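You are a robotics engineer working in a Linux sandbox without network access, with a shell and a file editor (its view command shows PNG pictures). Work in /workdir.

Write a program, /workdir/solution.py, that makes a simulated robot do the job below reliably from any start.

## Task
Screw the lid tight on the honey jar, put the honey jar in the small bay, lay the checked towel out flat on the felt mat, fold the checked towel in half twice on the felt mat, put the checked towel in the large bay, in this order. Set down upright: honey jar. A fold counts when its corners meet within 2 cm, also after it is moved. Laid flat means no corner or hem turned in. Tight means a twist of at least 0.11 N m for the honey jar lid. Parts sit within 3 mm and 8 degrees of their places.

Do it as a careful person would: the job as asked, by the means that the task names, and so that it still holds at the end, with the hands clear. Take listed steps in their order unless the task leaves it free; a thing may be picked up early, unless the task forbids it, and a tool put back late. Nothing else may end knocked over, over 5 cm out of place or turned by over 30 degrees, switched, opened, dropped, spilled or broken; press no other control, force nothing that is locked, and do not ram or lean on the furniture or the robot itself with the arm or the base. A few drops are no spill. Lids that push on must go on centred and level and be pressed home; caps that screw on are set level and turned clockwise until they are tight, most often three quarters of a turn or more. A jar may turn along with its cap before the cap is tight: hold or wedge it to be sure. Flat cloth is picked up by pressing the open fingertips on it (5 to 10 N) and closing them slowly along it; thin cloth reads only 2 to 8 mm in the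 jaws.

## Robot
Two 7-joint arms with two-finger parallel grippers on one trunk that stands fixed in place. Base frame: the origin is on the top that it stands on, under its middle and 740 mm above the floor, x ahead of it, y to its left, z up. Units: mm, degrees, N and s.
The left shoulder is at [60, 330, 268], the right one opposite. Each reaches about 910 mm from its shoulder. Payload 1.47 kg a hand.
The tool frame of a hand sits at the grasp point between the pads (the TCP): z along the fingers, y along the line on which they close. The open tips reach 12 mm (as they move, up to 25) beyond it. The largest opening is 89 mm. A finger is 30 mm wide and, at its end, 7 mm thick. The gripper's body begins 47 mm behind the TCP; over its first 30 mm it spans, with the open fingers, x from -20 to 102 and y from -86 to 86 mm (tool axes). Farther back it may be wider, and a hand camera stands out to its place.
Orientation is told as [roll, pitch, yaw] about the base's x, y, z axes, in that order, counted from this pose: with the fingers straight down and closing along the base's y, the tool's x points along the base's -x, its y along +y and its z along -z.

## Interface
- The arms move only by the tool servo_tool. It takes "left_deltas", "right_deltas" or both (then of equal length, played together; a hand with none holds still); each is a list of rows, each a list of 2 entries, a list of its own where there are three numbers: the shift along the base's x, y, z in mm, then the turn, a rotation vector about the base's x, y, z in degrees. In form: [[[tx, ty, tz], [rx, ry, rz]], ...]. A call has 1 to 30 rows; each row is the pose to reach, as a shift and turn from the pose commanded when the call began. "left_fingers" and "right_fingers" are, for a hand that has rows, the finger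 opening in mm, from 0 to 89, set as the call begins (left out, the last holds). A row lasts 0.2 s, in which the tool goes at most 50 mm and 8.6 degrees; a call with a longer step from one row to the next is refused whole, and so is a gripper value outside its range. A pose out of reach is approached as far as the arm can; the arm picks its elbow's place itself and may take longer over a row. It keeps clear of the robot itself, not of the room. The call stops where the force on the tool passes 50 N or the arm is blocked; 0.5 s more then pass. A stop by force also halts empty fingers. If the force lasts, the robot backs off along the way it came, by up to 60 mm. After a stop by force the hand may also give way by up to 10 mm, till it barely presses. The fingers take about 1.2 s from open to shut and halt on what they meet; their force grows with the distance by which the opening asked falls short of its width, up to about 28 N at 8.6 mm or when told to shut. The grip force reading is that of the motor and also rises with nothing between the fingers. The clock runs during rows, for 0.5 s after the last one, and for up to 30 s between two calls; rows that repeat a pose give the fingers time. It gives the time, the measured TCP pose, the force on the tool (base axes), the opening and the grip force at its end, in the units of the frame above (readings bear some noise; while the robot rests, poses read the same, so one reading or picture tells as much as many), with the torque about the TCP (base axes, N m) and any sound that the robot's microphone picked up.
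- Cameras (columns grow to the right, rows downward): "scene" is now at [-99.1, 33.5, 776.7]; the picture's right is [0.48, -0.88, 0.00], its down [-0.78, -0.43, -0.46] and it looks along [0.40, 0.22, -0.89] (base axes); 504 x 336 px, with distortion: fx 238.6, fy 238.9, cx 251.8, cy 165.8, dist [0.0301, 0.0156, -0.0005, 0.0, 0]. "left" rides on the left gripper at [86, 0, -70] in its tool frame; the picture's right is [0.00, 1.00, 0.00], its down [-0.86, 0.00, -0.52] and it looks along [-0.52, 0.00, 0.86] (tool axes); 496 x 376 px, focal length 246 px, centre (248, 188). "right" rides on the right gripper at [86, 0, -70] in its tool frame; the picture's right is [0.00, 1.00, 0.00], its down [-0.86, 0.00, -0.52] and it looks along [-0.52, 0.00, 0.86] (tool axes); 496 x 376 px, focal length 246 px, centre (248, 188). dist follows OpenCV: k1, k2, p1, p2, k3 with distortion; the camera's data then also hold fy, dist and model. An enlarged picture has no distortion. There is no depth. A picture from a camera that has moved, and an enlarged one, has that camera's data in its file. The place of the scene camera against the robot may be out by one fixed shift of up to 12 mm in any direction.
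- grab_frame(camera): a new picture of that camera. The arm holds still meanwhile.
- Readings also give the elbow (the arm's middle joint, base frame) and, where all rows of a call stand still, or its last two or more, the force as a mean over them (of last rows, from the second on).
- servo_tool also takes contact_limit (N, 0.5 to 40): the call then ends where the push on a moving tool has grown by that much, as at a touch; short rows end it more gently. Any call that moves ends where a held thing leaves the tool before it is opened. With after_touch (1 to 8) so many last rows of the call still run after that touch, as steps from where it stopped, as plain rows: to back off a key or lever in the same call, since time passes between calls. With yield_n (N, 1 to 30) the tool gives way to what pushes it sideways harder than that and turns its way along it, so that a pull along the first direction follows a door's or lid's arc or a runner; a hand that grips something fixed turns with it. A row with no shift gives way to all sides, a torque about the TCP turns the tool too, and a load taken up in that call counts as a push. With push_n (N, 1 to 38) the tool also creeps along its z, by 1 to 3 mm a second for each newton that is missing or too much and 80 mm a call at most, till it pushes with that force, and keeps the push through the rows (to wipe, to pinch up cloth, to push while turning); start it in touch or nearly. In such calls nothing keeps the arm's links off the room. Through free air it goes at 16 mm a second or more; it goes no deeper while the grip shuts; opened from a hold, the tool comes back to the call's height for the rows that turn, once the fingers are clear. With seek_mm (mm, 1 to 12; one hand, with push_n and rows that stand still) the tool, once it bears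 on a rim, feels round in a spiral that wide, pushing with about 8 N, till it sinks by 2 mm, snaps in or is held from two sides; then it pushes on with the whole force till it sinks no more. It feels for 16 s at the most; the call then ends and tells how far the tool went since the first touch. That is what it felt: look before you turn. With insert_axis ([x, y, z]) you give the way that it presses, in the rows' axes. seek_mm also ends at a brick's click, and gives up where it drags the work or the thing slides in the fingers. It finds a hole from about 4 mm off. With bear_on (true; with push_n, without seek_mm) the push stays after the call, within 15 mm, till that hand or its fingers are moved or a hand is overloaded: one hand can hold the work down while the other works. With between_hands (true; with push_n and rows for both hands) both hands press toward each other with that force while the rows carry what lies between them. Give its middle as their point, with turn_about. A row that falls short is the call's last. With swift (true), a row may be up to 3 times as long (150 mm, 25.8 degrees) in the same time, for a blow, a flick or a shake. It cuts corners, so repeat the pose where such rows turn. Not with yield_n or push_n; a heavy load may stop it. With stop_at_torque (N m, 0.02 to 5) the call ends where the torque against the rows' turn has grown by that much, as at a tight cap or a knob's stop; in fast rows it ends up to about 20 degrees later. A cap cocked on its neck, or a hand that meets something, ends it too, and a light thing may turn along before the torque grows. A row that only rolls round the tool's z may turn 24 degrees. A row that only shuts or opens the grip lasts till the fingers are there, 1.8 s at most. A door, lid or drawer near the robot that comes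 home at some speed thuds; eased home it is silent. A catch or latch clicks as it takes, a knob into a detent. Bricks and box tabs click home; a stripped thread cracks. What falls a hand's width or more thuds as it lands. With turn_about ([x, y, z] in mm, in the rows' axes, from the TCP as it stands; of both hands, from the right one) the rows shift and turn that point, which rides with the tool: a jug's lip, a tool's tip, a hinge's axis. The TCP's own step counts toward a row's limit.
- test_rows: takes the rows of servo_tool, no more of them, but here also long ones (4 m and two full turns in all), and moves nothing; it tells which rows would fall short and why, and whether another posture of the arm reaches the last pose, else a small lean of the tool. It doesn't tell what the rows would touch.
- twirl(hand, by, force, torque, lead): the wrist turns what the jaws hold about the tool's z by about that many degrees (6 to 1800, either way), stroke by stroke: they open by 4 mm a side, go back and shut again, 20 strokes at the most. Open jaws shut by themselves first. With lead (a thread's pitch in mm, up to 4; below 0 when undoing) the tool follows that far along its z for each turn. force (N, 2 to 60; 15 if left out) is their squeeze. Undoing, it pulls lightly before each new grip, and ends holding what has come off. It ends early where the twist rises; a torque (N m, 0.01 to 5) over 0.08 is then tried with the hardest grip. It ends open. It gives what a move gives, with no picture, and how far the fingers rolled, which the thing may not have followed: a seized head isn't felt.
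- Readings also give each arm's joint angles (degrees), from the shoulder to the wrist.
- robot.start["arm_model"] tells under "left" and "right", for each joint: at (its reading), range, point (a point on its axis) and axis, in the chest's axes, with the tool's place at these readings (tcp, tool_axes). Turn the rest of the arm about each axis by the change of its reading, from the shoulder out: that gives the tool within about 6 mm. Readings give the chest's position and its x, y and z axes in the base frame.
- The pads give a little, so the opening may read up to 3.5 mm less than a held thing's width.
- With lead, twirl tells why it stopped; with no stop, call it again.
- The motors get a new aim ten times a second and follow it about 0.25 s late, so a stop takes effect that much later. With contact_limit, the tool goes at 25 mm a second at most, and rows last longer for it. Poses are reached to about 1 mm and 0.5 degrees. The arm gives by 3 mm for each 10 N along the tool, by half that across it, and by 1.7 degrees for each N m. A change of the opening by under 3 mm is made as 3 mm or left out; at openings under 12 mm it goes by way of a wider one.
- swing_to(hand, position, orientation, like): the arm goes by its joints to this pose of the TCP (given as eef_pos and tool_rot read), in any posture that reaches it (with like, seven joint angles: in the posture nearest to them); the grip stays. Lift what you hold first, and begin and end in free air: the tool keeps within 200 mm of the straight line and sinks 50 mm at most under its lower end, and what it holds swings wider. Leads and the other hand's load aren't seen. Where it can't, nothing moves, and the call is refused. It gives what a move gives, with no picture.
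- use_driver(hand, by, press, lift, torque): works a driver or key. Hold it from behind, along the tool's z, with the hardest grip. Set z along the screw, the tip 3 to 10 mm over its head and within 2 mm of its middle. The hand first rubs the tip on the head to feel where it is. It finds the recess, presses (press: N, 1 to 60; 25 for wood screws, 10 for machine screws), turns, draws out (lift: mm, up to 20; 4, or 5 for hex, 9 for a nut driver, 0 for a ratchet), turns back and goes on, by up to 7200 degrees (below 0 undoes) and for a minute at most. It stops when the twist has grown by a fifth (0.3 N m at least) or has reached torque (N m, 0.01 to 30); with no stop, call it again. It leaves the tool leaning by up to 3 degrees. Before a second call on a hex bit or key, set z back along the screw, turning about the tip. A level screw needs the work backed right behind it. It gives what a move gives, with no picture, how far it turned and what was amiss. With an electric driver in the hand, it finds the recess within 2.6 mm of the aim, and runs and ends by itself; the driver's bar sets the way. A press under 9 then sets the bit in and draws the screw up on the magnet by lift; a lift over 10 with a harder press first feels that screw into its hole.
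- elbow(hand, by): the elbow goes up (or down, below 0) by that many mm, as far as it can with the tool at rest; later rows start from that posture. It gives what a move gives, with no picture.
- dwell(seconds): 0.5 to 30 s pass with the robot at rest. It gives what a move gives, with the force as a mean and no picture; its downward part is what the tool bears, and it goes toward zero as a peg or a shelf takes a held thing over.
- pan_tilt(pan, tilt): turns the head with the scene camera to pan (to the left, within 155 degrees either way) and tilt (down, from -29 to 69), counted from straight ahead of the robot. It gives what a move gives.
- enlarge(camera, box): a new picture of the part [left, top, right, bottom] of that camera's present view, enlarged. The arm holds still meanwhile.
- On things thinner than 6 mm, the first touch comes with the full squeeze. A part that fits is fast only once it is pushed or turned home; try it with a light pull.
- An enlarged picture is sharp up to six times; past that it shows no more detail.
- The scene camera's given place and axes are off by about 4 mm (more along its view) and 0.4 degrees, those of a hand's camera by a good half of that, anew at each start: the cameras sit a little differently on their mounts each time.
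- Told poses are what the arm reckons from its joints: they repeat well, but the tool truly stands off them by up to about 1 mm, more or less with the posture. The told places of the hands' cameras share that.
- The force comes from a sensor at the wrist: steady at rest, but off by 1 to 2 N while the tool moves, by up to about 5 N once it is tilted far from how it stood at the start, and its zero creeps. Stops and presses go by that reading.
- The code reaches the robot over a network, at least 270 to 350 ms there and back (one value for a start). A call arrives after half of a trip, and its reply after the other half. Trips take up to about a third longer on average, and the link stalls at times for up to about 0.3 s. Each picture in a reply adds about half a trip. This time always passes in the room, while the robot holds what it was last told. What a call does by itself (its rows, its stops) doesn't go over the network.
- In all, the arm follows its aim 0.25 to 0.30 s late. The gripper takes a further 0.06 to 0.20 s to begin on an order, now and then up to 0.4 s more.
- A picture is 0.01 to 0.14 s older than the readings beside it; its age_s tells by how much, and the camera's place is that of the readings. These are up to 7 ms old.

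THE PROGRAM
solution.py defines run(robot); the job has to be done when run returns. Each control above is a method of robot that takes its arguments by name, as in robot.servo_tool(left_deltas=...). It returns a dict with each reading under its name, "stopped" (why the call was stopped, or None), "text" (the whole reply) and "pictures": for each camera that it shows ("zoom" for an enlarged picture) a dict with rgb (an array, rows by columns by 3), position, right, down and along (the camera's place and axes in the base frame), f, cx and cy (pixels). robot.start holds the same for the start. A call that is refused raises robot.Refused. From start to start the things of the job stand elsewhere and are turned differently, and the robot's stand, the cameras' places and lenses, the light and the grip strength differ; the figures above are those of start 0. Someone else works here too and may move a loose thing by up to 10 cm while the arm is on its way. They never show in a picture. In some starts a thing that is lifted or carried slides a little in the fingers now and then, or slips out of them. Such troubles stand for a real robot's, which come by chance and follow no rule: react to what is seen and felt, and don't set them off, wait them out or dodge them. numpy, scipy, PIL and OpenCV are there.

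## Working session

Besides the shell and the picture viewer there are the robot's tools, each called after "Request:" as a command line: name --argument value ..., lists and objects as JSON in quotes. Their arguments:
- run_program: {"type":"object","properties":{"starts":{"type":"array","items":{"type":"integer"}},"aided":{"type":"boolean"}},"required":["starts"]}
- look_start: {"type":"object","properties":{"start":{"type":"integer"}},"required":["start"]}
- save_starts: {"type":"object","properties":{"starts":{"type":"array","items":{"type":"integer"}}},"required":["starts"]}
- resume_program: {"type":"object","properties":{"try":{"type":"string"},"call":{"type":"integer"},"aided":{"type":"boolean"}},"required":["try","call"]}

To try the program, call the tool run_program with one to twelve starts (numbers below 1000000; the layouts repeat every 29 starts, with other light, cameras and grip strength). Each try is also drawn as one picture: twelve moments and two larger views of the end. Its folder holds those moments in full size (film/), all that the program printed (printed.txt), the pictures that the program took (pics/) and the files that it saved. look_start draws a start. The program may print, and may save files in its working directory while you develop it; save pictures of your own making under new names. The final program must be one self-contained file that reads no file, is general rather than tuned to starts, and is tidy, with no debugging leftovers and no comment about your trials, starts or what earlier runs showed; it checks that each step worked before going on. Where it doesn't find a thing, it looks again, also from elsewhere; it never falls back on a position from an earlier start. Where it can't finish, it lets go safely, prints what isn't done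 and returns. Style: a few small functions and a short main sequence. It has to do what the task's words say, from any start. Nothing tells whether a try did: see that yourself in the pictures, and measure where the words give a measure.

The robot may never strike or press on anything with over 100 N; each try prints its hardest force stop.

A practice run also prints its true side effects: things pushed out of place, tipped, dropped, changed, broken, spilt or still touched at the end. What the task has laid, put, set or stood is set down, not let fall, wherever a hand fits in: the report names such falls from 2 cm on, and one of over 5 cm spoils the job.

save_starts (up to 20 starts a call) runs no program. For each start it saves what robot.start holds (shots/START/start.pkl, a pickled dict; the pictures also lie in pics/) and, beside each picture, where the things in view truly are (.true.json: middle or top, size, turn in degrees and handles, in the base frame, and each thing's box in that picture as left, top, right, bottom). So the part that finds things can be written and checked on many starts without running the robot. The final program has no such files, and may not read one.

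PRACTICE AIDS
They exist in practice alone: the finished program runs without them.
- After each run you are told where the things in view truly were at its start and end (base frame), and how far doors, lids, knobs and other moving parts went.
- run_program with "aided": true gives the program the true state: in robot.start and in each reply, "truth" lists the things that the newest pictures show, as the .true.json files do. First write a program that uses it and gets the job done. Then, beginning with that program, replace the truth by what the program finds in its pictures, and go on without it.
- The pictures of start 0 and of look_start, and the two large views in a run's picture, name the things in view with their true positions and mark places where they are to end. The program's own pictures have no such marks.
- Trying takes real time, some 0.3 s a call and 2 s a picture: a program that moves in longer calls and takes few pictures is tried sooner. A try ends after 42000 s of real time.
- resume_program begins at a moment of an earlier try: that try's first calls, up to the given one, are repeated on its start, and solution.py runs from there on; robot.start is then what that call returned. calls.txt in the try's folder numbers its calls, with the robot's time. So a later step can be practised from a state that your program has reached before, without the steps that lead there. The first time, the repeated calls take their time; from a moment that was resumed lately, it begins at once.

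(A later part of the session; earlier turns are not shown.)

```bash
cd /workdir; cat src/g_fold.py src/h_main.py
```

```text
# ---------------------------------------------------------------- folding and stowing the towel

STRIP_SIZE, PACKET_SIZE = (TOWEL_SIZE[0] / 2, TOWEL_SIZE[1]), (TOWEL_SIZE[0] / 2, TOWEL_SIZE[1] / 2)
CLAMP_OPENING, CLAMP_ASIDE = 70, 15


def see_side(rig, hand, table, near, outward, height, yaw, level=MAT_TOP):
    """The middle of the towel's side that faces outward, the way it truly faces, and the outline."""
    outline = find_towel(look(rig, hand, near, height, yaw), table, near, 1.3 * height + 40, level)
    if outline is None:
        raise Trouble("the towel was not where it had been")
    ends = [outline[np.argmax(outline @ (0.6 * outward + way * across(outward)))] for way in (1, -1)]
    middle, outward = sum(ends) / 2, across(unit(ends[1] - ends[0]))
    close = outline[(np.abs((outline - middle) @ across(outward)) < 25) & ((outline - middle) @ outward > -45)]
    if not len(close):
        raise Trouble("the towel's side is not straight")
    print("side", ends)
    return middle + outward * np.median((close - middle) @ outward), outward, outline


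def check_size(rig, table, size, name):
    outline = see_towel(rig, table)
    box = Box(outline)
    print(name, box.centre, box.size, area(outline) / box.size.prod())
    if not box.measures(np.add(size, 11), 19):
        raise Trouble(f"the {name} fold is not even")
    return box


def fold_lengthwise(rig, table, corners):
    """Lift the towel by the middles of its short sides, so that the halves hang together, and lay it down again."""
    for hand in HANDS:
        middle, yaw = (corners[1, SIDE[hand]] + corners[-1, SIDE[hand]]) / 2, 180 + 90 * SIDE[hand]
        middle, outward, _ = see_side(rig, hand, table, middle, SIDE[hand] * LEFTWARD, 160, yaw)
        if not pinch(rig, hand, pinching(hand, middle - PAD_INSET * outward, across(outward), yaw)):
            raise Trouble("the towel's side could not be pinched")
    x, y, _ = between_tips(rig)
    span = hang_between(rig, [x, y, 180], span_of(rig) + 8) - 3
    carry_edge(rig, [[table.edge + 45, y, 180], [table.edge + 45, y, 50]], span)
    carry_edge(rig, [[table.edge - 130, y, 30], [table.edge - 200, y, MAT_TOP + 5]], span, step=25)
    release(rig, HANDS, 30)
    return check_size(rig, table, STRIP_SIZE, "first")


def pinch_from_near(rig, low, opening=PINCH_OPENING):
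    """Pinch with the right hand, which comes in from the robot's side, past the left one."""
    if np.linalg.norm(low[:3] - rig.pose("right")[:3]) > 100:
        travel(rig, "right", low + [-60, -120, 120, 0, 0, 0])
        rig.go("right", low + [-25, 0, 75, 0, 0, 0], fingers=opening)
    return pinch(rig, "right", low, opening)


def grip_ridge(rig, hem, outward):
    """Close the left hand on the open end of the ridge and bring it level; tell whether both layers came along."""
    grasp = leaning(hem - VARIANT.get("inset", 8) * outward, outward, 30, 180 + heading(outward), VARIANT.get("tip", 11))
    rig.go("left", placed(grasp, z=grasp[2] + 50), grasp, step=25, fingers=OPEN)
    rig.picture("left")
    rig.grip(["left"], 0)
    rig.pinched["left"] = TIP_MIDDLE
    level = swivel(rig.pose("left"), tips(rig, "left"), tips(rig, "left"), [*(-12 * across(outward)), 0])
    rig.go("left", tips_at(level, tips(rig, "left")[:2], tips(rig, "right")[2] - VARIANT.get("sag", 4), TIP_MIDDLE), step=10, turn=4)
    beneath = cloth_ahead(rig.picture("left"), tips(rig, "left") + [*(15 * outward), 0], outward, (-6, 0, 6))
    print("beneath", beneath, rig.width("left"), rig.width("right"))
    return beneath < 21 and rig.width("left") > 1.3


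def hold_middle(rig, table, strip):
    """Take the strip by its middle. Lifting the crease raises a ridge in both layers, right across to the hems."""
    hem, outward, outline = see_side(rig, "left", table, strip.at(strip.size[0] / 2 - 20, 0), AHEAD, 230, 180, 5)
    hem -= VARIANT.get("bias", 0) * across(outward)
    depth = ((hem - outline[np.abs((outline - hem) @ across(outward)) < 25]) @ outward).max()
    rig.go("left", leaning(hem + 20 * outward, outward, 30, 180 + heading(outward), 100))
    spots = [hem - (depth - VARIANT.get("over", 8) - more) * outward for more in (0, 4, 8)]
    if not any(pinch_from_near(rig, pinching("right", spot, across(outward), 360), VARIANT.get("wide", 60)) for spot in spots):
        raise Trouble("the strip's crease could not be pinched")
    rise(rig, ["right"], VARIANT.get("lift", 42) - tips(rig, "right")[2])
    rig.picture("left")
    if not grip_ridge(rig, hem, outward):
        raise Trouble("the strip's hems could not be gripped")


def fold_across(rig, table, strip):
    """Lift the strip by its middle and lay it down doubled, with the new crease to the left."""
    hold_middle(rig, table, strip)
    apart = unit((tips(rig, "right") - tips(rig, "left"))[:2])
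    rig.go("right", rig.pose("right") + [*(15 * apart), 0, 0, 0, 0], contact_limit=VARIANT.get("taut", 1.5), may_stop=True)
    x, y, _ = between_tips(rig)
    sag = VARIANT.get("sag", 4)
    shift_pair(rig, [[x, y, 235 - sag / 2]], step=25)
    x, end = table.edge - 160, max(200, table.mat.centre[1] - 45)
    shift_pair(rig, [[x, end - 300, 225 - sag / 2]], -heading(-apart), step=30, rest=5)
    rig.picture("left")
    for back, z, slope, slant in ((200, 135, 60, 0), (90, 40, 20, 0), (0, 20, 0, 1)):
        lag = {"left": sag * direction(slope), "right": 0}
        rig.move({hand: [swivel(rig.pose(hand), tips(rig, hand), [tips(rig, hand)[0], *([end - back, z] - lag[hand] * np.ones(2))],
                                [-slant * {"left": 45, "right": 15}[hand], 0, 0])] for hand in HANDS}, step=18, turn=6)
    check_pinches(rig)
    slip_off(rig, HANDS)
    rig.go("right", rig.pose("right") + [-30, -150, 50, 0, 0, 0])
    packet = check_size(rig, table, PACKET_SIZE, "second")
    look(rig, "left", packet.at(packet.size[0] / 2 + 10, -packet.size[1] / 2 + 40), 130, 180)
    return packet


def scooping(xy, outward, z):
    """The slanted pose, open toward the cloth, in which the lower finger ends at this place and height."""
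    pose = np.array([0, 0, 0, *(52 * across(outward)), 90 + heading(outward)])
    axes = tool_axes(pose)
    finger = [0, np.sign(axes[:2, 1] @ outward) * (CLAMP_OPENING / 2 + 7), FINGER_REACH - 7]
    return pose + np.append([*xy, z] - axes @ finger, [0, 0, 0])


def pinch_crease_end(rig, corner, outward):
    """Pinch the packet's corner where all its layers join."""
    inward = across(outward) * -1
    for opening in VARIANT.get("openings", (32, 44, 56)):
        low = leaning(corner + 9 * inward - (opening / 2 - 8) * outward, -inward, 22, 360 + heading(inward))
        if pinch_from_near(rig, low, opening):
            return
    raise Trouble("the folded towel's corner could not be pinched")


def clamp_packet(rig, table, packet):
    """Take all four layers flat between the left pads, while the right hand raises the crease by one end."""
    crease, outward, outline = see_side(rig, "left", table, packet.at(0, packet.size[1] / 2 - 20), LEFTWARD, 170, 180, 9)
    spot = crease - CLAMP_ASIDE * across(outward)
    rig.go("left", scooping(spot + 70 * outward, outward, 90), fingers=CLAMP_OPENING)
    pinch_crease_end(rig, tip_of(outline, 0.8 * outward + across(outward))[0], outward)
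    pinched = rig.pose("right")
    rig.go("right", pinched + [*(-10 * outward), 46, 0, 0, 0], step=20)
    check_pinches(rig)
    rig.go("left", scooping(spot + 30 * outward, outward, MAT_TOP + 10))
    rig.picture("left")
    rig.go("left", *(scooping(spot - inset * outward, outward, MAT_TOP + 3) for inset in (-15, VARIANT.get("depth", 32))), step=12)
    rig.go("right", placed(pinched, z=pinched[2] + 5), step=15)
    slip_off(rig, ["right"])
    rig.go("right", rig.pose("right") + [-30, -150, 50, 0, 0, 0])
    park(rig, "right")
    rig.grip(["left"], 0)
    rig.picture("left")
    rig.pinched["left"] = TIP_MIDDLE
    print("clamp", rig.width("left"))
    start = tips(rig, "left")[:2]
    carry(rig, {"left": [[*(start - inset * outward), z] for inset, z in ((10, 90), (60, 190), (80, 290))]}, step=30)


def lay_in_bay(rig, tray):
    """Lay the hanging towel in the large bay, drawing it over the near wall, which keeps its layers together."""
    wall, turn = -TRAY_SIZE[0] / 2, VARIANT.get("turn", -90)
    path = [[*tray.at(wall + ahead, CLAMP_ASIDE * turn / 90), z]
            for ahead, z in ((-30, 275), (-30, 220), (10, 208), (70, 168), (180, 70), (240, 20))]
    yaw = 180 + turn + heading(tray.axes[0])
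    rig.swing("left", holding("left", path[0], yaw, TIP_MIDDLE))
    rig.call("dwell", seconds=1.5)
    rig.picture("left")
    rig.go("left", *(holding("left", point, yaw, TIP_MIDDLE) for point in path[1:]), step=20)
    check_pinches(rig)
    rig.picture("left")
    slip_off(rig, ["left"])
    look(rig, "left", tray.at(LARGE_BAY + 80, 0), 240, 180)
    print("laid")
# ---------------------------------------------------------------- the job

def let_go(rig):
    """Put down whatever the hands hold, and raise them."""
    for hand in list(rig.taken):
        if holds_jar(rig, hand):
            withdraw(rig, hand)
            start, here = rig.taken[hand], rig.pose(hand)
            rig.go(hand, placed(here, z=165), placed(start, [400, (here[1] + start[1]) / 2], 165), placed(start, z=165))
            set_down(rig, hand, "jar", start)
    rig.taken.clear()
    for hand in [hand for hand in rig.pinched if rig.width(hand) < 0.7]:
        release(rig, [hand])
        park(rig, hand)
    if len(rig.pinched) == 2:
        carry_edge(rig, [[LANE, 60, 300], [LANE, 60, 60]], max(span_of(rig) - 40, 130))
    for hand in rig.pinched if len(rig.pinched) == 1 else []:
        park(rig, OTHER[hand])
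        carry(rig, {hand: [[*tips(rig, hand)[:2], 330], [LANE, 60, 450], [LANE, 60, 60]]})
    if rig.pinched:
        release(rig, list(rig.pinched))
    for hand in HANDS:
        open_up(rig, hand)


def keep_trying(rig, tries, step, *args):
    """Do a step; after trouble let go and begin it anew."""
    for left in reversed(range(tries)):
        try:
            return step(rig, *args)
        except Trouble as trouble:
            print(f"{step.__name__}: {trouble}")
            let_go(rig)
            if not left:
                raise


def fold_and_stow(rig, table):
    strip = fold_lengthwise(rig, table, spread(rig, table))
    clamp_packet(rig, table, fold_across(rig, table, strip))
    lay_in_bay(rig, table.tray)
```

```bash
cd /workdir; cat src/e_cloth.py src/f_towel.py
```

```text
# ---------------------------------------------------------------- handling cloth

PINCH_OPENING, PINCH_FORCE, PAD_INSET = 44, 7, 12
TIP_MIDDLE = np.array([0, 0, FINGER_REACH])
LANE = 320
VARIANT = {}


def see_towel(rig, table):
    """The outline of the whole towel, seen from high above the mat."""
    park(rig, "right")
    shifts = [(140, -40, 410, 180), (150, -200, 430, 170), (60, 60, 410, 200)]
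    finder = lambda picture: find_towel(picture, table, table.mat.at(0, -100), 550)
    return search(rig, "left", "towel", finder, np.add(shifts, [*table.mat.centre, 0, 0]))


def see_tip(rig, hand, table, near, toward):
    """Hover by the towel's furthest point that way until it is seen close to the hand; give the outline there."""
    for _ in range(5):
        spot = near + direction(bearing(hand, near)) * max(30, 290 - radius(hand, near))
        spot = np.maximum(spot * [1, SIDE[hand]], [230, -220]) * [1, SIDE[hand]]
        outline = find_towel(look(rig, hand, spot, 220), table, near, 190)
        tip = near - 110 * unit(toward) if outline is None else tip_of(outline, toward)[0]
        if np.linalg.norm(tip - near) < 75:
            return outline
        near = tip
    raise Trouble("no corner of the towel was found")


def holding(hand, point, yaw, pinched=None, axis=None):
    """A pose with the finger ends at the point, turned to the yaw as far as the wrist allows."""
    yaw = np.clip(yaw, bearing(hand, point) + 15, bearing(hand, point) + 345)
    return tips_at(reach(hand, np.add(point, [0, 0, FINGER_REACH]), yaw, axis), point[:2], point[2], pinched)


def pinching(hand, xy, closing, about=None):
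    """The pose in which both finger ends lie on cloth at this place and close that way."""
    yaw = yaw_along(across(closing), bearing(hand, xy) + 180 if about is None else about)
    return holding(hand, [*xy, MAT_TOP + LAYER], yaw, axis=closing)


def tips(rig, hand):
    pose = rig.pose(hand)
    return pose[:3] + tip_offset(pose, rig.pinched[hand])


def between_tips(rig):
    return (tips(rig, "left") + tips(rig, "right")) / 2


def span_of(rig):
    return np.linalg.norm(tips(rig, "left") - tips(rig, "right"))


def press(rig, hand, low, opening, force):
    """Come down from above with this opening and bear on the cloth."""
    if np.linalg.norm(low[:2] - rig.pose(hand)[:2]) > 200:
        travel(rig, hand, placed(low, z=CLEAR_HEIGHT))
    rig.go(hand, placed(low, z=low[2] + 75), fingers=opening)
    rig.go(hand, low, step=30)
    rig.grip([hand], opening, rows=3, push_n=force)


def rise(rig, hands, by):
    """Raise the hands, also past the stop that comes when cloth slides out of them."""
    goals = {hand: [rig.pose(hand) + [0, 0, by, 0, 0, 0]] for hand in hands}
    if rig.move(goals, step=25, may_stop=True):
        rig.move(goals, step=25, may_stop=True)


def nip(rig, hand):
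    """Close the fingers along the cloth that they bear on; tell whether it then hangs on."""
    rig.grip([hand], 0, rows=2, push_n=PINCH_FORCE)
    rise(rig, [hand], 14)
    rig.pinched[hand] = touching_point(rig.pose(hand))
    if rig.width(hand) < 1.3:
        release(rig, [hand])
    return hand in rig.pinched


def pinch(rig, hand, low, opening=PINCH_OPENING):
    press(rig, hand, low, opening, PINCH_FORCE)
    return nip(rig, hand)


def release(rig, hands, opening=PINCH_OPENING):
    rig.grip(hands, opening, rows=3)
    rise(rig, hands, 45)
    for hand in hands:
        rig.pinched.pop(hand, None)


def slip_off(rig, hands):
    """Open a little and draw the fingers back along themselves, so that the cloth stays as it lies."""
    rig.grip(hands, 22, rows=3)
    goals = {hand: [rig.pose(hand) - [*(75 * tool_axes(rig.pose(hand))[:, 2]), 0, 0, 0]] for hand in hands}
    if rig.move(goals, step=20, may_stop=True):
        rig.move(goals, step=20, may_stop=True)
    for hand in hands:
        del rig.pinched[hand]


def pinch_tip(rig, hand, table, near, toward, ridge):
    """Take hold of the towel's furthest point that way.

    The fingers close along one of its sides, since cloth that is pushed on the bias
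    shears instead of buckling; a narrow tip is taken across.
    """
    for attempt in range(4):
        near, sides = tip_of(see_tip(rig, hand, table, near, toward), toward)
        opening = PINCH_OPENING + 6 * attempt
        closing, other = sorted(sides, key=lambda side: abs(side @ ridge))
        spot = near + closing * (opening / 2 + 9) + across(closing) * np.sign(across(closing) @ other) * PAD_INSET
        if closing @ other > 0.55 and attempt % 2 == 0:
            closing, spot = across(unit(closing + other)), near + 30 * unit(closing + other)
        if pinch(rig, hand, pinching(hand, spot, closing), opening):
            return
    raise Trouble("the towel's corner could not be pinched")


def check_pinches(rig):
    for hand in rig.pinched:
        if rig.width(hand) < 0.7:
            raise Trouble(f"the towel slipped from the {hand} hand")


def carry(rig, ways, turn=0, **options):
    """Take the finger ends of each hand through its points, turning the hands meanwhile."""
    poses = {}
    for hand, points in ways.items():
        corners = np.array([tips(rig, hand), *points], float)
        shares = np.linspace(0, 1, 3 * len(points) + 1)[1:]
        path = np.stack([np.interp(shares, np.linspace(0, 1, len(corners)), column) for column in corners.T], -1)
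        yaw = rig.pose(hand)[5]
        poses[hand] = [holding(hand, point, yaw + turn * share, rig.pinched[hand]) for point, share in zip(path, shares)]
    rig.move(poses, **options)
    check_pinches(rig)


def carry_edge(rig, middles, span, **options):
    """Carry the cloth with the hands side by side, the point between them passing through the middles."""
    turn = 90 - heading(tips(rig, "left") - tips(rig, "right"))
    ways = {hand: [np.add(middle, [0, SIDE[hand] * span / 2, 0]) for middle in middles] for hand in HANDS}
    carry(rig, ways, turn, **options)


def shift_pair(rig, middles, turn=0, **options):
    """Move both hands as one, the point between their finger ends passing through the middles."""
    shares = np.linspace(0, turn, len(middles) + 1)[1:]
    rig.move({hand: [swivel(rig.pose(hand), between_tips(rig), middle, [0, 0, share]) for middle, share in zip(middles, shares)]
              for hand in HANDS}, **options)
    check_pinches(rig)


def hang_between(rig, middle, most):
    """Lift the cloth with both hands and draw them apart until it is taut; tell how far apart they got."""
    carry_edge(rig, [middle], min(span_of(rig), most) - 12)
    more = np.array([0, (most - span_of(rig)) / 2, 0, 0, 0, 0])
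    rig.move({hand: [rig.pose(hand) + SIDE[hand] * more] for hand in HANDS}, contact_limit=2.5, may_stop=True)
    check_pinches(rig)
    print("span", span_of(rig))
    return span_of(rig)


def drop_end(rig, hand):
    carry(rig, {hand: [[*tips(rig, hand)[:2], 25]]})
    release(rig, [hand])
# ---------------------------------------------------------------- spreading the towel

DIAGONAL_SPAN, LONG_EDGE_SPAN, SLIDE_FORCE = 455, 350, 9


def towel_place(table):
    """The middle of the flat towel's near edge: far out and to the right, clear of the left arm's foot."""
    ahead, left = table.mat.at(MAT_SIZE[0] / 2 - TOWEL_SIZE[0] - 10, (TOWEL_SIZE[1] - MAT_SIZE[1]) / 2 + 10)
    return np.array([max(ahead, 108), left])


def take_heap(rig, table):
    """Pinch the towel where it juts out most, or on its top if it is in layers there, and tell with which hand."""
    outline = see_towel(rig, table)
    middle, box = outline.mean(0), Box(outline)
    hand = "left" if middle[1] > -60 else "right"
    park(rig, OTHER[hand])
    handy = np.array([radius(hand, point) > 250 and point[0] < table.edge - 15 for point in outline])
    point = outline[np.argmax(np.linalg.norm(outline - middle, axis=1) * handy)]
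    if area(outline) < 0.85 * box.size.prod():
        pinch_tip(rig, hand, table, point, unit(point - middle), across(direction(bearing(hand, point))))
        if rig.width(hand) < 5:
            return hand
        release(rig, [hand])
    low = pinching(hand, 0.55 * point + 0.45 * middle, box.axes[1])
    if not pinch(rig, hand, placed(low, z=low[2] + 8), 60):
        raise Trouble("the towel could not be pinched")
    return hand


def take_tail(rig, hand, table):
    """Let the towel hang from one hand, draw it out along the table, and pinch its tail with the other."""
    side, top = SIDE[hand], np.array([LANE, -150 * SIDE[hand], 560])
    turn = bearing(hand, top) + 180 + 45 * side - rig.pose(hand)[5]
    carry(rig, {hand: [[LANE, tips(rig, hand)[1] * 0.5, 330], top]}, turn, rest=4)
    carry(rig, {hand: [[LANE, 230 * side, 270], [LANE, 490 * side, 150]]})
    pinch_tip(rig, OTHER[hand], table, np.array([LANE, 70.0 * side]), -side * LEFTWARD, LEFTWARD)


def leave_to(rig, hand):
    """Let the towel that both hands hold hang from this one alone."""
    if tips(rig, hand)[2] < 100:
        x, y, _ = between_tips(rig)
        carry_edge(rig, [[(x + LANE + 40) / 2, y / 2, 200], [LANE + 40, 0, 320]], max(span_of(rig) - 12, 200))
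    release(rig, [OTHER[hand]])
    park(rig, OTHER[hand])


def hold_diagonal(rig, table, hand):
    """End with two opposite corners in the hands: the tail of a freely hanging cloth is a corner."""
    for _ in range(4):
        take_tail(rig, hand, table)
        if span_of(rig) > 330 and hang_between(rig, [LANE + 40, 0, 320], DIAGONAL_SPAN + 15) > DIAGONAL_SPAN:
            return
        hand = OTHER[hand]
        leave_to(rig, hand)
    raise Trouble("the towel did not come untangled")


def hold_long_edge(rig, table):
    """Lay the towel down by its diagonal, so that both other corners show; tell which hand swapped to the upper one."""
    span, line = span_of(rig), table.edge - 250
    carry_edge(rig, [[line + 300, 0, 320], [line + 300, 0, 130]], span)
    carry_edge(rig, [[line + 60, 0, 70], [line - 20, 0, 40]], span, step=30)
    picture = rig.overview()
    outline = find_towel(picture, table, (line + 150, 0), 180)
    if outline is None:
        raise Trouble("the towel's flaps were not seen")
    hand, tip = upper_flap(picture, outline)
    drop_end(rig, hand)
    pinch_tip(rig, hand, table, tip, np.array([1, 0.4 * SIDE[hand]]), unit(tip - tips(rig, OTHER[hand])[:2]))
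    return hand


def lay_outward(rig, table):
    """Draw the towel out over the table until the held edge hangs over the far side; let go if it has unfolded."""
    y = towel_place(table)[1]
    span = hang_between(rig, [LANE, y, 310], TOWEL_SIZE[1] - 10) - 4
    if span < LONG_EDGE_SPAN:
        return False
    carry_edge(rig, [[215, y, 300]], span, rest=2)
    carry_edge(rig, [[345, y, 180], [table.edge + 45, y, 40]], span, step=30)
    outline = find_towel(rig.overview(), table, (table.edge - 150, y), 200)
    trails = [table.edge - np.min(outline[np.abs(outline[:, 1] - y - aside) < 10, 0], initial=table.edge)
              for aside in (-110, 0, 110)] if outline is not None else [0]
    print("trails", trails)
    if np.mean(trails) < 190 or min(trails) < 140:
        return False
    release(rig, HANDS)
    return True


def see_near_corners(rig, table, ahead):
    """The corners of the towel's near edge, or None unless that edge lies out flat."""
    corners, missing = {}, []
    for hand in HANDS:
        near, toward = [ahead, towel_place(table)[1] + SIDE[hand] * TOWEL_SIZE[1] / 2], SIDE[hand] * LEFTWARD - AHEAD
        corners[hand], gap = corner_of(see_tip(rig, hand, table, np.array(near), toward), toward)
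        missing.append(gap)
    print("near", corners, missing)
    return corners, max(missing) < 8 and abs(np.linalg.norm(corners["left"] - corners["right"]) - TOWEL_SIZE[1] - 8) < 17


def draw_in(rig, table, corners):
    """Press on the near corners and slide the towel in over the table's edge, which combs out the far ones."""
    goals = {}
    for hand in HANDS:
        goal = towel_place(table) + SIDE[hand] * (TOWEL_SIZE[1] / 2 + 3) * LEFTWARD
        goals[hand] = pinching(hand, goal + [30, -SIDE[hand] * 36], LEFTWARD)
        press(rig, hand, goals[hand] + [*(corners[hand] - goal), 0, 0, 0, 0], 30, 6)
    for share in (0, 1 / 4, 1 / 3, 1 / 2, 1):
        ways = {}
        for hand in HANDS:
            pose, spare = rig.pose(hand), rig.read(hand, "force")[2] - SLIDE_FORCE
            ways[hand] = [placed(pose + share * (goals[hand] - pose), z=pose[2] + np.clip(0.2 * spare, -1.5, 1.5))]
        rig.move(ways, step=12)
    rise(rig, HANDS, 45)


def flat_corners(outline):
    """The towel's corners by (far or near, left or right), and whether it lies flat."""
    found = {key: corner_of(outline, np.array(key)) for key in ((1, 1), (1, -1), (-1, -1), (-1, 1))}
    corners, missing = (np.array(column) for column in zip(*found.values()))
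    sides = np.linalg.norm(corners - np.roll(corners, 1, 0), axis=1) - np.tile(TOWEL_SIZE, 2)
    share = area(outline) / np.prod(TOWEL_SIZE)
    print("flat", round(share, 3), sides, missing)
    return dict(zip(found, corners)), share > 1 and missing.max() < 10 and -9 < sides.min() and sides.max() < 28


def spread(rig, table):
    """Lay the towel out flat on the mat, and tell where its corners are."""
    hand = take_heap(rig, table)
    for _ in range(4):
        hold_diagonal(rig, table, hand)
        hand = hold_long_edge(rig, table)
        for relaid in range(4):
            if not lay_outward(rig, table):
                break
            edge, smooth = see_near_corners(rig, table, table.edge - 215)
            ahead = -1
            if smooth:
                draw_in(rig, table, edge)
                corners, flat = flat_corners(see_towel(rig, table))
                if flat:
                    return corners
                edge, ahead = {side: corners[1, SIDE[side]] for side in HANDS}, 1
            for side in HANDS:
                pinch_tip(rig, side, table, edge[side], np.array([0.6 * ahead, SIDE[side]]), LEFTWARD)
        leave_to(rig, hand)
    raise Trouble("the towel does not lie flat")
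```

```bash
cd /workdir; cat src/b_vision.py src/d_jar.py
```

```text
# ---------------------------------------------------------------- seeing

def colour_cast(rgb):
    """How much too warm the picture is, judged by its coolest parts: the table and the mat."""
    pixels = cv2.blur(np.float32(rgb), (5, 5))[::3, ::3]
    pixels = pixels[pixels[..., 1] > 60] + 8
    return np.percentile(np.log(pixels[:, 0] / pixels[:, 1]), 10) + 0.22 if len(pixels) else 0.0


def camera_shift(picture):
    """How far a hand's camera sits off its told place, in its own axes, judged by the open fingers."""
    corner, size, play, zoom, depth = np.array([100, 221]), np.array([63, 46]), 16, 4, 112
    shape = np.zeros(size[::-1] * zoom, np.float32)
    cv2.fillPoly(shape, [np.int32((FINGER_END_IN_VIEW - corner) * zoom)], -1)
    light = np.log(np.minimum(np.float32(picture["rgb"]).max(-1), 100) + 10)
    (left, top), (right, bottom) = corner - play, corner + size + play
    due = FINGER_END_IN_VIEW[1:3].mean(0) - [picture["cx"], picture["cy"]]
    seen = []
    for side in (light, light[:, ::-1]):
        match = cv2.matchTemplate(cv2.resize(side[top:bottom, left:right], None, fx=zoom, fy=zoom), shape, cv2.TM_CCOEFF_NORMED)
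        seen.append(due + np.array(cv2.minMaxLoc(match)[3]) / zoom - play)
    middle = np.array([seen[0][0] - seen[1][0], seen[0][1] + seen[1][1], 2 * picture["f"]]) / (seen[0][0] + seen[1][0])
    return (np.array([0, due[1], picture["f"]]) - due[0] * middle) * depth / picture["f"]


class View:
    """A picture redrawn as a map of one level: rows along x, columns along y."""

    def __init__(self, picture, centre, half, z, step=1.0):
        self.step, self.origin = step, np.asarray(centre[:2], float) - half
        self.z, self.camera = z, np.asarray(picture["position"])
        rows, columns = np.mgrid[:int(2 * half / step), :int(2 * half / step)]
        self.xy = self.origin + step * np.stack([rows, columns], -1)
        ray = np.dstack([self.xy, np.full(rows.shape, z)]) - picture["position"]
        depth = np.maximum(ray @ picture["along"], 1)
        u = np.float32(ray @ picture["right"] / depth * picture["f"] + picture["cx"] - 0.5)
        v = np.float32(ray @ picture["down"] / depth * picture["f"] + picture["cy"] - 0.5)
        clear = np.full(picture["rgb"].shape[:2], 255, np.uint8)
        for finger in picture["fingers"]:
            cv2.fillPoly(clear, [finger], 0)
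        self.seen = cv2.remap(clear, u, v, cv2.INTER_LINEAR) == 255
        self.rgb = cv2.remap(np.float32(picture["rgb"]), u, v, cv2.INTER_LINEAR, borderMode=cv2.BORDER_REPLICATE)
        logs = np.log(cv2.GaussianBlur(self.rgb, (0, 0), 1.0 / step) + 8)
        cast = colour_cast(picture["rgb"])
        self.red = logs[..., 0] - logs[..., 1] - cast
        self.blue = logs[..., 2] - logs[..., 1] + 0.6 * cast

    def outline(self, mask):
        """The points round the largest patch of the mask, or None."""
        contours, _ = cv2.findContours(np.uint8(mask), cv2.RETR_EXTERNAL, cv2.CHAIN_APPROX_NONE)
        if not contours:
            return None
        return self.origin + self.step * max(contours, key=cv2.contourArea)[:, 0, ::-1]

    def opened(self, mask, size):
        """The mask without what is narrower than the size."""
        brush = np.ones((round(size / self.step) | 1,) * 2, np.uint8)
        return cv2.morphologyEx(np.uint8(mask), cv2.MORPH_OPEN, brush) > 0

    def within(self, polygon):
        mask = np.zeros(self.seen.shape, np.uint8)
        cv2.fillConvexPoly(mask, np.int32(np.round((polygon - self.origin) / self.step))[:, ::-1], 1)
        return mask > 0

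    def sight(self, height):
        """Where the camera's lines of sight to the map pass that height."""
        return self.xy + (self.camera[:2] - self.xy) * (height - self.z) / (self.camera[2] - self.z)

    def behind(self, columns):
        """What is seen through upright columns, each given by its middle, radius, bottom and top."""
        mask = np.zeros(self.seen.shape, bool)
        for centre, size, bottom, top in columns:
            low, high = self.sight(bottom), self.sight(min(top, self.camera[2] - 1))
            share = ((centre - low) * (high - low)).sum(-1) / np.maximum(((high - low) ** 2).sum(-1), 1e-6)
            mask |= np.linalg.norm(low + np.clip(share, 0, 1)[..., None] * (high - low) - centre, axis=-1) < size
        return mask

    def mean_round(self, layer, size):
        brush = cv2.getStructuringElement(cv2.MORPH_ELLIPSE, (round(size / self.step) | 1,) * 2)
        return cv2.filter2D(np.float32(layer), -1, brush / brush.sum())


class Box:
    """A rectangle on the table, its first axis pointing away from the robot, its second to the left."""

    def __init__(self, points):
        corners = cv2.boxPoints(cv2.minAreaRect(np.float32(points))).astype(float)
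        ahead = max(np.roll(corners, 1, 0) - corners, key=lambda side: unit(side)[0])
        self.axes = np.array([unit(ahead), direction(heading(ahead) + 90)])
        self.centre = corners.mean(0)
        self.size = np.ptp(corners @ self.axes.T, axis=0)

    def at(self, ahead, left):
        return self.centre + np.array([ahead, left]) @ self.axes

    def corners(self):
        return [self.at(*self.size / 2 * [ahead, left]) for ahead in (1, -1) for left in (1, -1)]

    def local(self, points):
        return (np.asarray(points)[..., :2] - self.centre) @ self.axes.T

    def measures(self, size, slack):
        return np.abs(np.sort(self.size) - np.sort(size)).max() < slack


class Table:
    """Where the mat and the tray are, and how far ahead the table ends."""

    def __init__(self, mat, tray):
        self.mat, self.tray = mat, tray
        self.edge = mat.at(MAT_SIZE[0] / 2 + 30, 0)[0]


def lid_match(picture, near, half, z):
    """How well a gold circle of the lid's size shows at this height, and the middle of its top."""
    view = View(picture, near, half + 35, z, 0.5 if half < 150 else 1.0)
    smooth = cv2.GaussianBlur(view.rgb, (0, 0), 0.6 / view.step)
    dx, dy = np.gradient(smooth, view.step, axis=(0, 1))
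    edge = ((dx + 1j * dy) ** 2).sum(-1) / ((dx**2 + dy**2).sum(-1) + 60)
    span = np.arange(-30, 30.1, view.step)
    spoke = span[:, None] + 1j * span
    ring = np.exp(-0.5 * ((np.abs(spoke) - LID_WIDTH / 2) / 0.6) ** 2)
    ring = ring / ring.sum() * np.exp(2j * np.angle(spoke))
    roundness = cv2.filter2D(edge.real, -1, ring.real) + cv2.filter2D(edge.imag, -1, ring.imag)
    roundness *= view.mean_round((view.red > -0.1) & (view.red < 0.3), 40) > 0.75
    best = np.unravel_index(roundness.argmax(), roundness.shape)
    return roundness[best], np.append(view.xy[best], z)


def find_lid(picture, near, half, levels=(LID_HEIGHT, LID_ON_JAR)):
    """The middle of the lid's top, at the level where it shows best, or None."""
    score, top = max((lid_match(picture, near, half, z) for z in levels), key=lambda match: match[0] - match[1][2] / 900)
    return top if score > 0.62 else None


def find_jar(picture, near, half, lid=None):
    """Roughly the middle of the standing jar, open or closed, or None. A lid elsewhere is left out."""
    filled, crowded = [], []
    for z in (6, 22, 38, 54):
        view = View(picture, near, half + 60, z, 1.0 if half < 150 else 2.0)
        warm = np.clip((view.red + 0.17) / 0.16, 0, 1) * (view.seen & ~view.behind(PEDESTALS + lid_column(lid)))
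        filled.append(view.mean_round(warm * table_area(view), 48))
        crowded.append(view.mean_round(np.maximum(warm, ~view.seen), 110))
    score = np.min(filled, 0) * (np.mean(crowded, 0) < 0.55)
    best = np.unravel_index(score.argmax(), score.shape)
    summit = (score > score[best] - 0.08) & (np.linalg.norm(view.xy - view.xy[best], axis=-1) < 25)
    return view.xy[summit].mean(0) if score[best] > 0.6 else None


def lid_column(top):
    return [] if top is None else [(top[:2], LID_WIDTH / 2 + 7, top[2] - LID_HEIGHT - 4, top[2] + 4)]


def table_area(view, known=()):
    """Where the table and the mat lie, with all that is on them. Points known to be on the table count in."""
    bare = view.opened(view.seen & (view.red < -0.08) & (view.rgb[..., 1] > 50), 12)
    _, labels, stats, _ = cv2.connectedComponentsWithStats(np.uint8(bare))
    wide = bare & (stats[labels, cv2.CC_STAT_AREA] * view.step**2 > 4000)
    points = np.float32(np.vstack([view.xy[wide], *known]))
    return view.within(cv2.convexHull(points)[:, 0]) if len(points) else wide


def find_mat(picture):
    view = View(picture, picture["position"], 750, MAT_TOP, 1.5)
    outline = view.outline(view.opened(view.seen & (view.red < -0.08) & (view.blue < -0.07), 10))
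    mat = None if outline is None else Box(outline)
    return mat if mat and mat.measures(MAT_SIZE, 25) else None


def find_tray(picture):
    """The tray's rim, with its first axis pointing to the end that has the small bay."""
    view = View(picture, picture["position"], 500, TRAY_HEIGHT)
    outline = view.outline(view.opened(view.seen & table_area(view) & (view.red > 0) & (view.blue < -0.2), 9))
    tray = None if outline is None else Box(outline)
    if not tray or not tray.measures(TRAY_SIZE, 14):
        return None
    if tray.size[1] > tray.size[0]:
        tray.axes = np.array([tray.axes[1], -tray.axes[0]])
    along, across = np.moveaxis(tray.local(view.xy), -1, 0)
    ridges = np.abs(np.dstack(np.gradient(cv2.GaussianBlur(view.rgb[..., 1], (0, 0), 2))) @ tray.axes[0])
    ends = [ridges[(np.abs(along - end * TRAY_DIVIDER) < 20) & (np.abs(across) < 80)].mean() for end in (1, -1)]
    tray.axes *= np.sign(ends[0] - ends[1])
    return tray


def find_towel(picture, table, near, half, z=MAT_TOP):
    """The towel's outline on the table, or None."""
    view = View(picture, near, half, z, 1.0 if half < 250 else 1.5)
    cloth = view.seen & table_area(view, table.mat.corners()) & (view.red > -0.06) & ~view.behind(PEDESTALS)
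    for height in (0, TRAY_HEIGHT / 2, TRAY_HEIGHT):
        cloth &= (np.abs(table.tray.local(view.sight(height))) > np.array(TRAY_SIZE) / 2 + 10).any(-1)
    _, labels = cv2.connectedComponents(np.uint8(view.opened(cloth, 3)))
    striped = np.bincount(labels[cloth & (view.red > 0.3)], minlength=labels.max() + 1) * view.step**2 > 150
    return view.outline(striped[labels] & (labels > 0))


def sides_from(outline, toward, start, end):
    """The outline's furthest point that way, and its stretches between these distances from it."""
    ring = np.roll(outline, -np.argmax(outline @ toward), axis=0)
    sides = []
    for way in (ring, ring[::-1]):
        gone = np.maximum.accumulate(np.linalg.norm(way - ring[0], axis=1))
        sides.append(way[(gone >= min(start, gone[-1] / 2)) & (gone <= end)])
    return ring[0], sides


def tip_of(outline, toward):
    """The outline's furthest point that way, and the directions of the two sides that leave it."""
    tip, sides = sides_from(outline, toward, 20, 60)
    return tip, [unit(side[-1] - tip) for side in sides]


def corner_of(outline, toward):
    """Where the two sides at the outline's furthest point that way meet, and how much cloth is missing there."""
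    tip, sides = sides_from(outline, toward, 50, 110)
    normals = np.array([across(unit(side[-1] - side[0])) for side in sides])
    if abs(np.linalg.det(normals)) < 0.7:
        return tip, 100.0
    corner = np.linalg.solve(normals, [normal @ side.mean(0) for normal, side in zip(normals, sides)])
    return corner, np.linalg.norm(outline - corner, axis=1).min()


def upper_flap(picture, outline):
    """Of the two flaps of a towel laid down by its diagonal: the hand on the upper one's side, and its tip."""
    flaps = {hand: tip_of(outline, np.array([1, 0.5 * SIDE[hand]])) for hand in HANDS}
    left, right = flaps["left"][0], flaps["right"][0]
    shorter, longer = sorted((left, right), key=lambda tip: tip[0])
    between = outline[(outline[:, 1] < left[1]) & (outline[:, 1] > right[1]) & (outline[:, 0] > shorter[0] - 120)]
    notch = between[between[:, 0].argmin()] if len(between) else shorter
    if left[1] - right[1] < 80 or longer[0] - shorter[0] > 70 or shorter[0] - notch[0] < 15:
        return ("left" if longer[1] > 0 else "right"), longer
    slope = np.dstack(np.gradient(View(picture, notch - [48, 0], 32, MAT_TOP).red))
    strength = np.linalg.norm(slope, axis=-1) + 1e-9
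    # Where the flaps overlap, the stripes run along the hems of the upper one.
    agreement = lambda hand: sum((strength**2 * np.exp(-(slope @ side / strength / 0.2) ** 2)).sum() for side in flaps[hand][1])
    hand = max(HANDS, key=agreement)
    return hand, flaps[hand][0]


def cloth_ahead(picture, point, outward, lines):
    """How far the cloth seems to reach out beyond the point, at its level, along lines that far aside."""
    view = View(picture, point, 45, point[2], 0.5)
    cloth = view.opened((view.red > -0.05) & (view.rgb[..., 0] > 55), 2)
    ahead, aside = ((view.xy - point[:2]) @ axis for axis in (outward, across(outward)))
    return min(ahead[cloth & (np.abs(aside - line) < 3)].max(initial=-45) for line in lines)


def area(outline):
    return cv2.contourArea(np.float32(outline))
# ---------------------------------------------------------------- the jar

LID_LOOSE, LID_TIGHT = 67.0, 64.0
TWIST_WANTED = 0.15
JAR_VIEWPOINTS = [(420, -230, 330, 190), (400, -360, 330, 150), (330, -80, 330, 220), (430, 0, 330, 180)]


def locate(rig, hand, name, finder, near=None, turn=180):
    """Find the thing, and hover over it until it is seen right under the hand."""
    for first in range(6):
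        if near is None:
            viewpoints = np.roll(JAR_VIEWPOINTS, -(first // 2), axis=0)
            near = search(rig, hand, name, lambda picture: finder(picture, (310, -200), 290), viewpoints)
        seen = finder(look(rig, hand, near, CLEAR_HEIGHT, bearing(hand, near) + turn), near, 110)
        if seen is not None and np.linalg.norm(seen[:2] - near[:2]) < 20:
            return seen
        near = seen
    raise Trouble(f"the {name} was not found from close by")


def lid_on_jar(picture, near, half):
    return find_lid(picture, near, half, [LID_ON_JAR])


def holds_jar(rig, hand):
    return 44 < rig.width(hand) < 56


def check_holds(rig, hand, name):
    if not holds_jar(rig, hand):
        raise Trouble(f"the {name} is not in the {hand} hand")


def grasp(rig, hand, name, xy, top, tips):
    """Take a round thing from above, with the finger ends at the given height."""
    pose = reach(hand, [*xy[:2], tips + FINGER_REACH], rig.pose(hand)[5])
    rig.go(hand, tips_at(pose, xy[:2], top + 12), fingers=72)
    low = tips_at(pose, xy[:2], tips)
    if lower(rig, hand, low, 6) > low[2] + 4:
        raise Trouble(f"the fingers landed on something at the {name}")
    rig.grip([hand], 0)
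    check_holds(rig, hand, name)
    rig.taken[hand] = rig.pose(hand)
    return rig.pose(hand)


def set_down(rig, hand, name, pose):
    """Lower the held thing to about this pose, and let go once it stands."""
    rig.go(hand, placed(pose, z=pose[2] + 18))
    check_holds(rig, hand, name)
    lower(rig, hand, placed(pose, z=pose[2] - 10), 2.5)
    open_up(rig, hand)


def open_up(rig, hand):
    rig.grip([hand], 70)
    rig.taken.pop(hand, None)
    withdraw(rig, hand)


def clear_spots(mat):
    """Places beside the mat that suit both arms, the best first."""
    edge = mat.at(0, -MAT_SIZE[1] / 2)[1]
    return [np.array([x, min(edge - 45, -130) - y]) for y in (0, 70, 140) for x in (350, 385, 315)]


def make_room(rig, table, lid):
    """Find the open jar, and see that the hand can stand upright over it and get at the lid."""
    finder = lambda picture, near, half: find_jar(picture, near, half, lid)
    jar = locate(rig, "right", "jar", finder)
    if radius("right", jar) > 255 and np.linalg.norm(jar - lid[:2]) > 125:
        return jar
    spot = max(clear_spots(table.mat), key=lambda spot: min(np.linalg.norm(spot - lid[:2]), 140))
    start = grasp(rig, "right", "jar", jar, JAR_HEIGHT, 22)
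    end = placed(start, start[:2] + spot - jar)
    rig.go("right", placed(start, z=start[2] + 25), rest=1)
    rig.go("right", placed(end, z=end[2] + 25), step=30)
    set_down(rig, "right", "jar", end)
    return spot


def aim_lid(rig, held, lid, jar):
    """Carry the lid to the jar, and tell where exactly the jar stands."""
    for _ in range(4):
        shift = np.append(jar - lid[:2] - 25 * tool_axes(held)[:2, 0], 130)
        rig.go("right", held + np.append(shift, [0, 0, 0]))
        check_holds(rig, "right", "lid")
        seen = find_jar(rig.picture("right"), jar, 130, lid + shift)
        if seen is None:
            break
        if np.linalg.norm(seen - jar) < 20:
            return seen
        jar = seen
    raise Trouble("the jar was not where it had been")


def seat_lid(rig, seat):
    """Lower the lid on the neck and feel for the place where it sinks; tell whether it did."""
    rig.go("right", placed(seat, z=seat[2] + 18))
    if lower(rig, "right", placed(seat, z=seat[2] - 3), 2.5) > seat[2] + 0.5:
        rig.grip(["right"], 0, rows=3, push_n=6, seek_mm=5, insert_axis=[0, 0, -1])
    check_holds(rig, "right", "lid")
    return -7 < rig.pose("right")[2] - seat[2] < 0.7


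def put_lid_on(rig, table):
    """Lay the lid on the jar, unless it is there already, and tell where the jar stands."""
    lid = locate(rig, "right", "lid", find_lid)
    if lid[2] == LID_ON_JAR:
        return lid[:2]
    jar = make_room(rig, table, lid)
    lid = locate(rig, "right", "lid", lambda *view: find_lid(*view, [LID_HEIGHT]), lid)
    held = grasp(rig, "right", "lid", lid, LID_HEIGHT, 1.5)
    rig.go("right", placed(held, held[:2] + 30 * direction(bearing("right", held)), held[2] + 100))
    for _ in range(3):
        jar = aim_lid(rig, held, lid, jar)
        if seat_lid(rig, placed(held, held[:2] + jar - lid[:2], held[2] + LID_LOOSE - LID_HEIGHT)):
            open_up(rig, "right")
            return jar
        withdraw(rig, "right")
    raise Trouble("the lid did not sink on the neck")


def run_lid_down(rig, jar):
    """Turn the lid down its thread and lift the jar by it."""
    lid = locate(rig, "right", "lid on the jar", lid_on_jar, jar, turn=335)
    empty = rig.read("right", "force")[2]
    grasp(rig, "right", "lid", lid, LID_LOOSE, LID_LOOSE - LID_HEIGHT + 1)
    rig.grip(["right"], 0, rows=2, push_n=4)
    for _ in range(2):
        rig.call("servo_tool", right_deltas=[[[0, 0, 0], [0, 0, -14 * row]] for row in range(1, 11)], push_n=4)
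    standing = rig.taken["right"] = rig.pose("right") * [1, 1, 1, 0, 0, 1]
    rig.go("right", placed(standing, z=standing[2] + 10), rest=3)
    if empty - rig.read("right", "force")[2] < 1.1:
        raise Trouble("the lid did not take the thread")
    return standing


def twist(rig):
    rig.grip(["right"], 0, rows=4)
    return rig.read("right", "ft_torque")[2]


def turn_lid_tight(rig):
    """Turn the lid of the jar that the left hand holds until the wrist feels enough twist."""
    check_holds(rig, "left", "jar")
    slack = twist(rig)
    for _ in range(24):
        if rig.read("right", "joint angles")[6] > 152:
            rig.grip(["right"], 66)
            rig.go("right", rig.pose("right") + [0, 0, 0, 0, 0, 80])
            rig.grip(["right"], 0)
        rig.call("servo_tool", right_deltas=[[[0, 0, -0.03 * row], [0, 0, -3 * row]] for row in range(1, 7)],
                 stop_at_torque=0.13)
        if abs(twist(rig) - slack) > TWIST_WANTED:
            return
    raise Trouble("the lid did not get tight")


def close_jar(rig, table):
    """Screw the lid on with the right hand while the left holds the jar, and tell where it stands."""
    park(rig, "left")
    standing = run_lid_down(rig, put_lid_on(rig, table))
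    spot = clear_spots(table.mat)[0]
    rig.go("right", placed(standing, z=105), placed(standing, spot, 105), placed(standing, spot, 205), step=30)
    check_holds(rig, "right", "jar")
    side = np.array([*spot, 150, -89.8, 0, 270])
    beside = placed(side, spot + [0, 120], 210)
    rig.swing("left", beside, like=[35, 10, 0, 145, 115, 79, 23])
    side[5] = beside[5] = yaw_along([0, 1], rig.pose("left")[5])
    try:
        rig.go("left", placed(side, spot + [0, 60]), side, fingers=80)
        rig.grip(["left"], 0)
        turn_lid_tight(rig)
    finally:
        rig.grip(["left"], 80)
        rig.go("left", placed(side, spot + [0, 60]), beside)
    set_down(rig, "right", "jar", placed(rig.pose("right") * [1, 1, 1, 0, 0, 1], z=standing[2]))
    return spot


def stow_jar(rig, table, jar):
    """Stand the closed jar in the small bay."""
    park(rig, "right")
    tray = table.tray = locate_tray(rig, table.tray.centre)
    bay = tray.at(SMALL_BAY, 0)
    lid = locate(rig, "left", "jar", lid_on_jar, jar)
    start = grasp(rig, "left", "jar", lid, LID_TIGHT, 24)
    end = np.array([*bay, start[2] + TRAY_FLOOR, *start[3:5], yaw_along(tray.axes[0], 180)])
    height = start[2] + 95
    rig.go("left", placed(start, z=height), rest=1)
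    rig.go("left", placed(end, [400, (lid[1] + bay[1]) / 2], height), placed(end, z=height), step=35, rest=1)
    rig.go("left", placed(end, z=end[2] + TRAY_HEIGHT + 5))
    if lower(rig, "left", placed(end, z=end[2] + 18), 3) > end[2] + 22:
        raise Trouble("the jar met something above the bay")
    set_down(rig, "left", "jar", end)
    if lid_match(look(rig, "left", bay, CLEAR_HEIGHT + 20, end[5]), bay, 20, LID_TIGHT + TRAY_FLOOR)[0] < 0.45:
        raise Trouble("the jar is not seen standing in the small bay")
```

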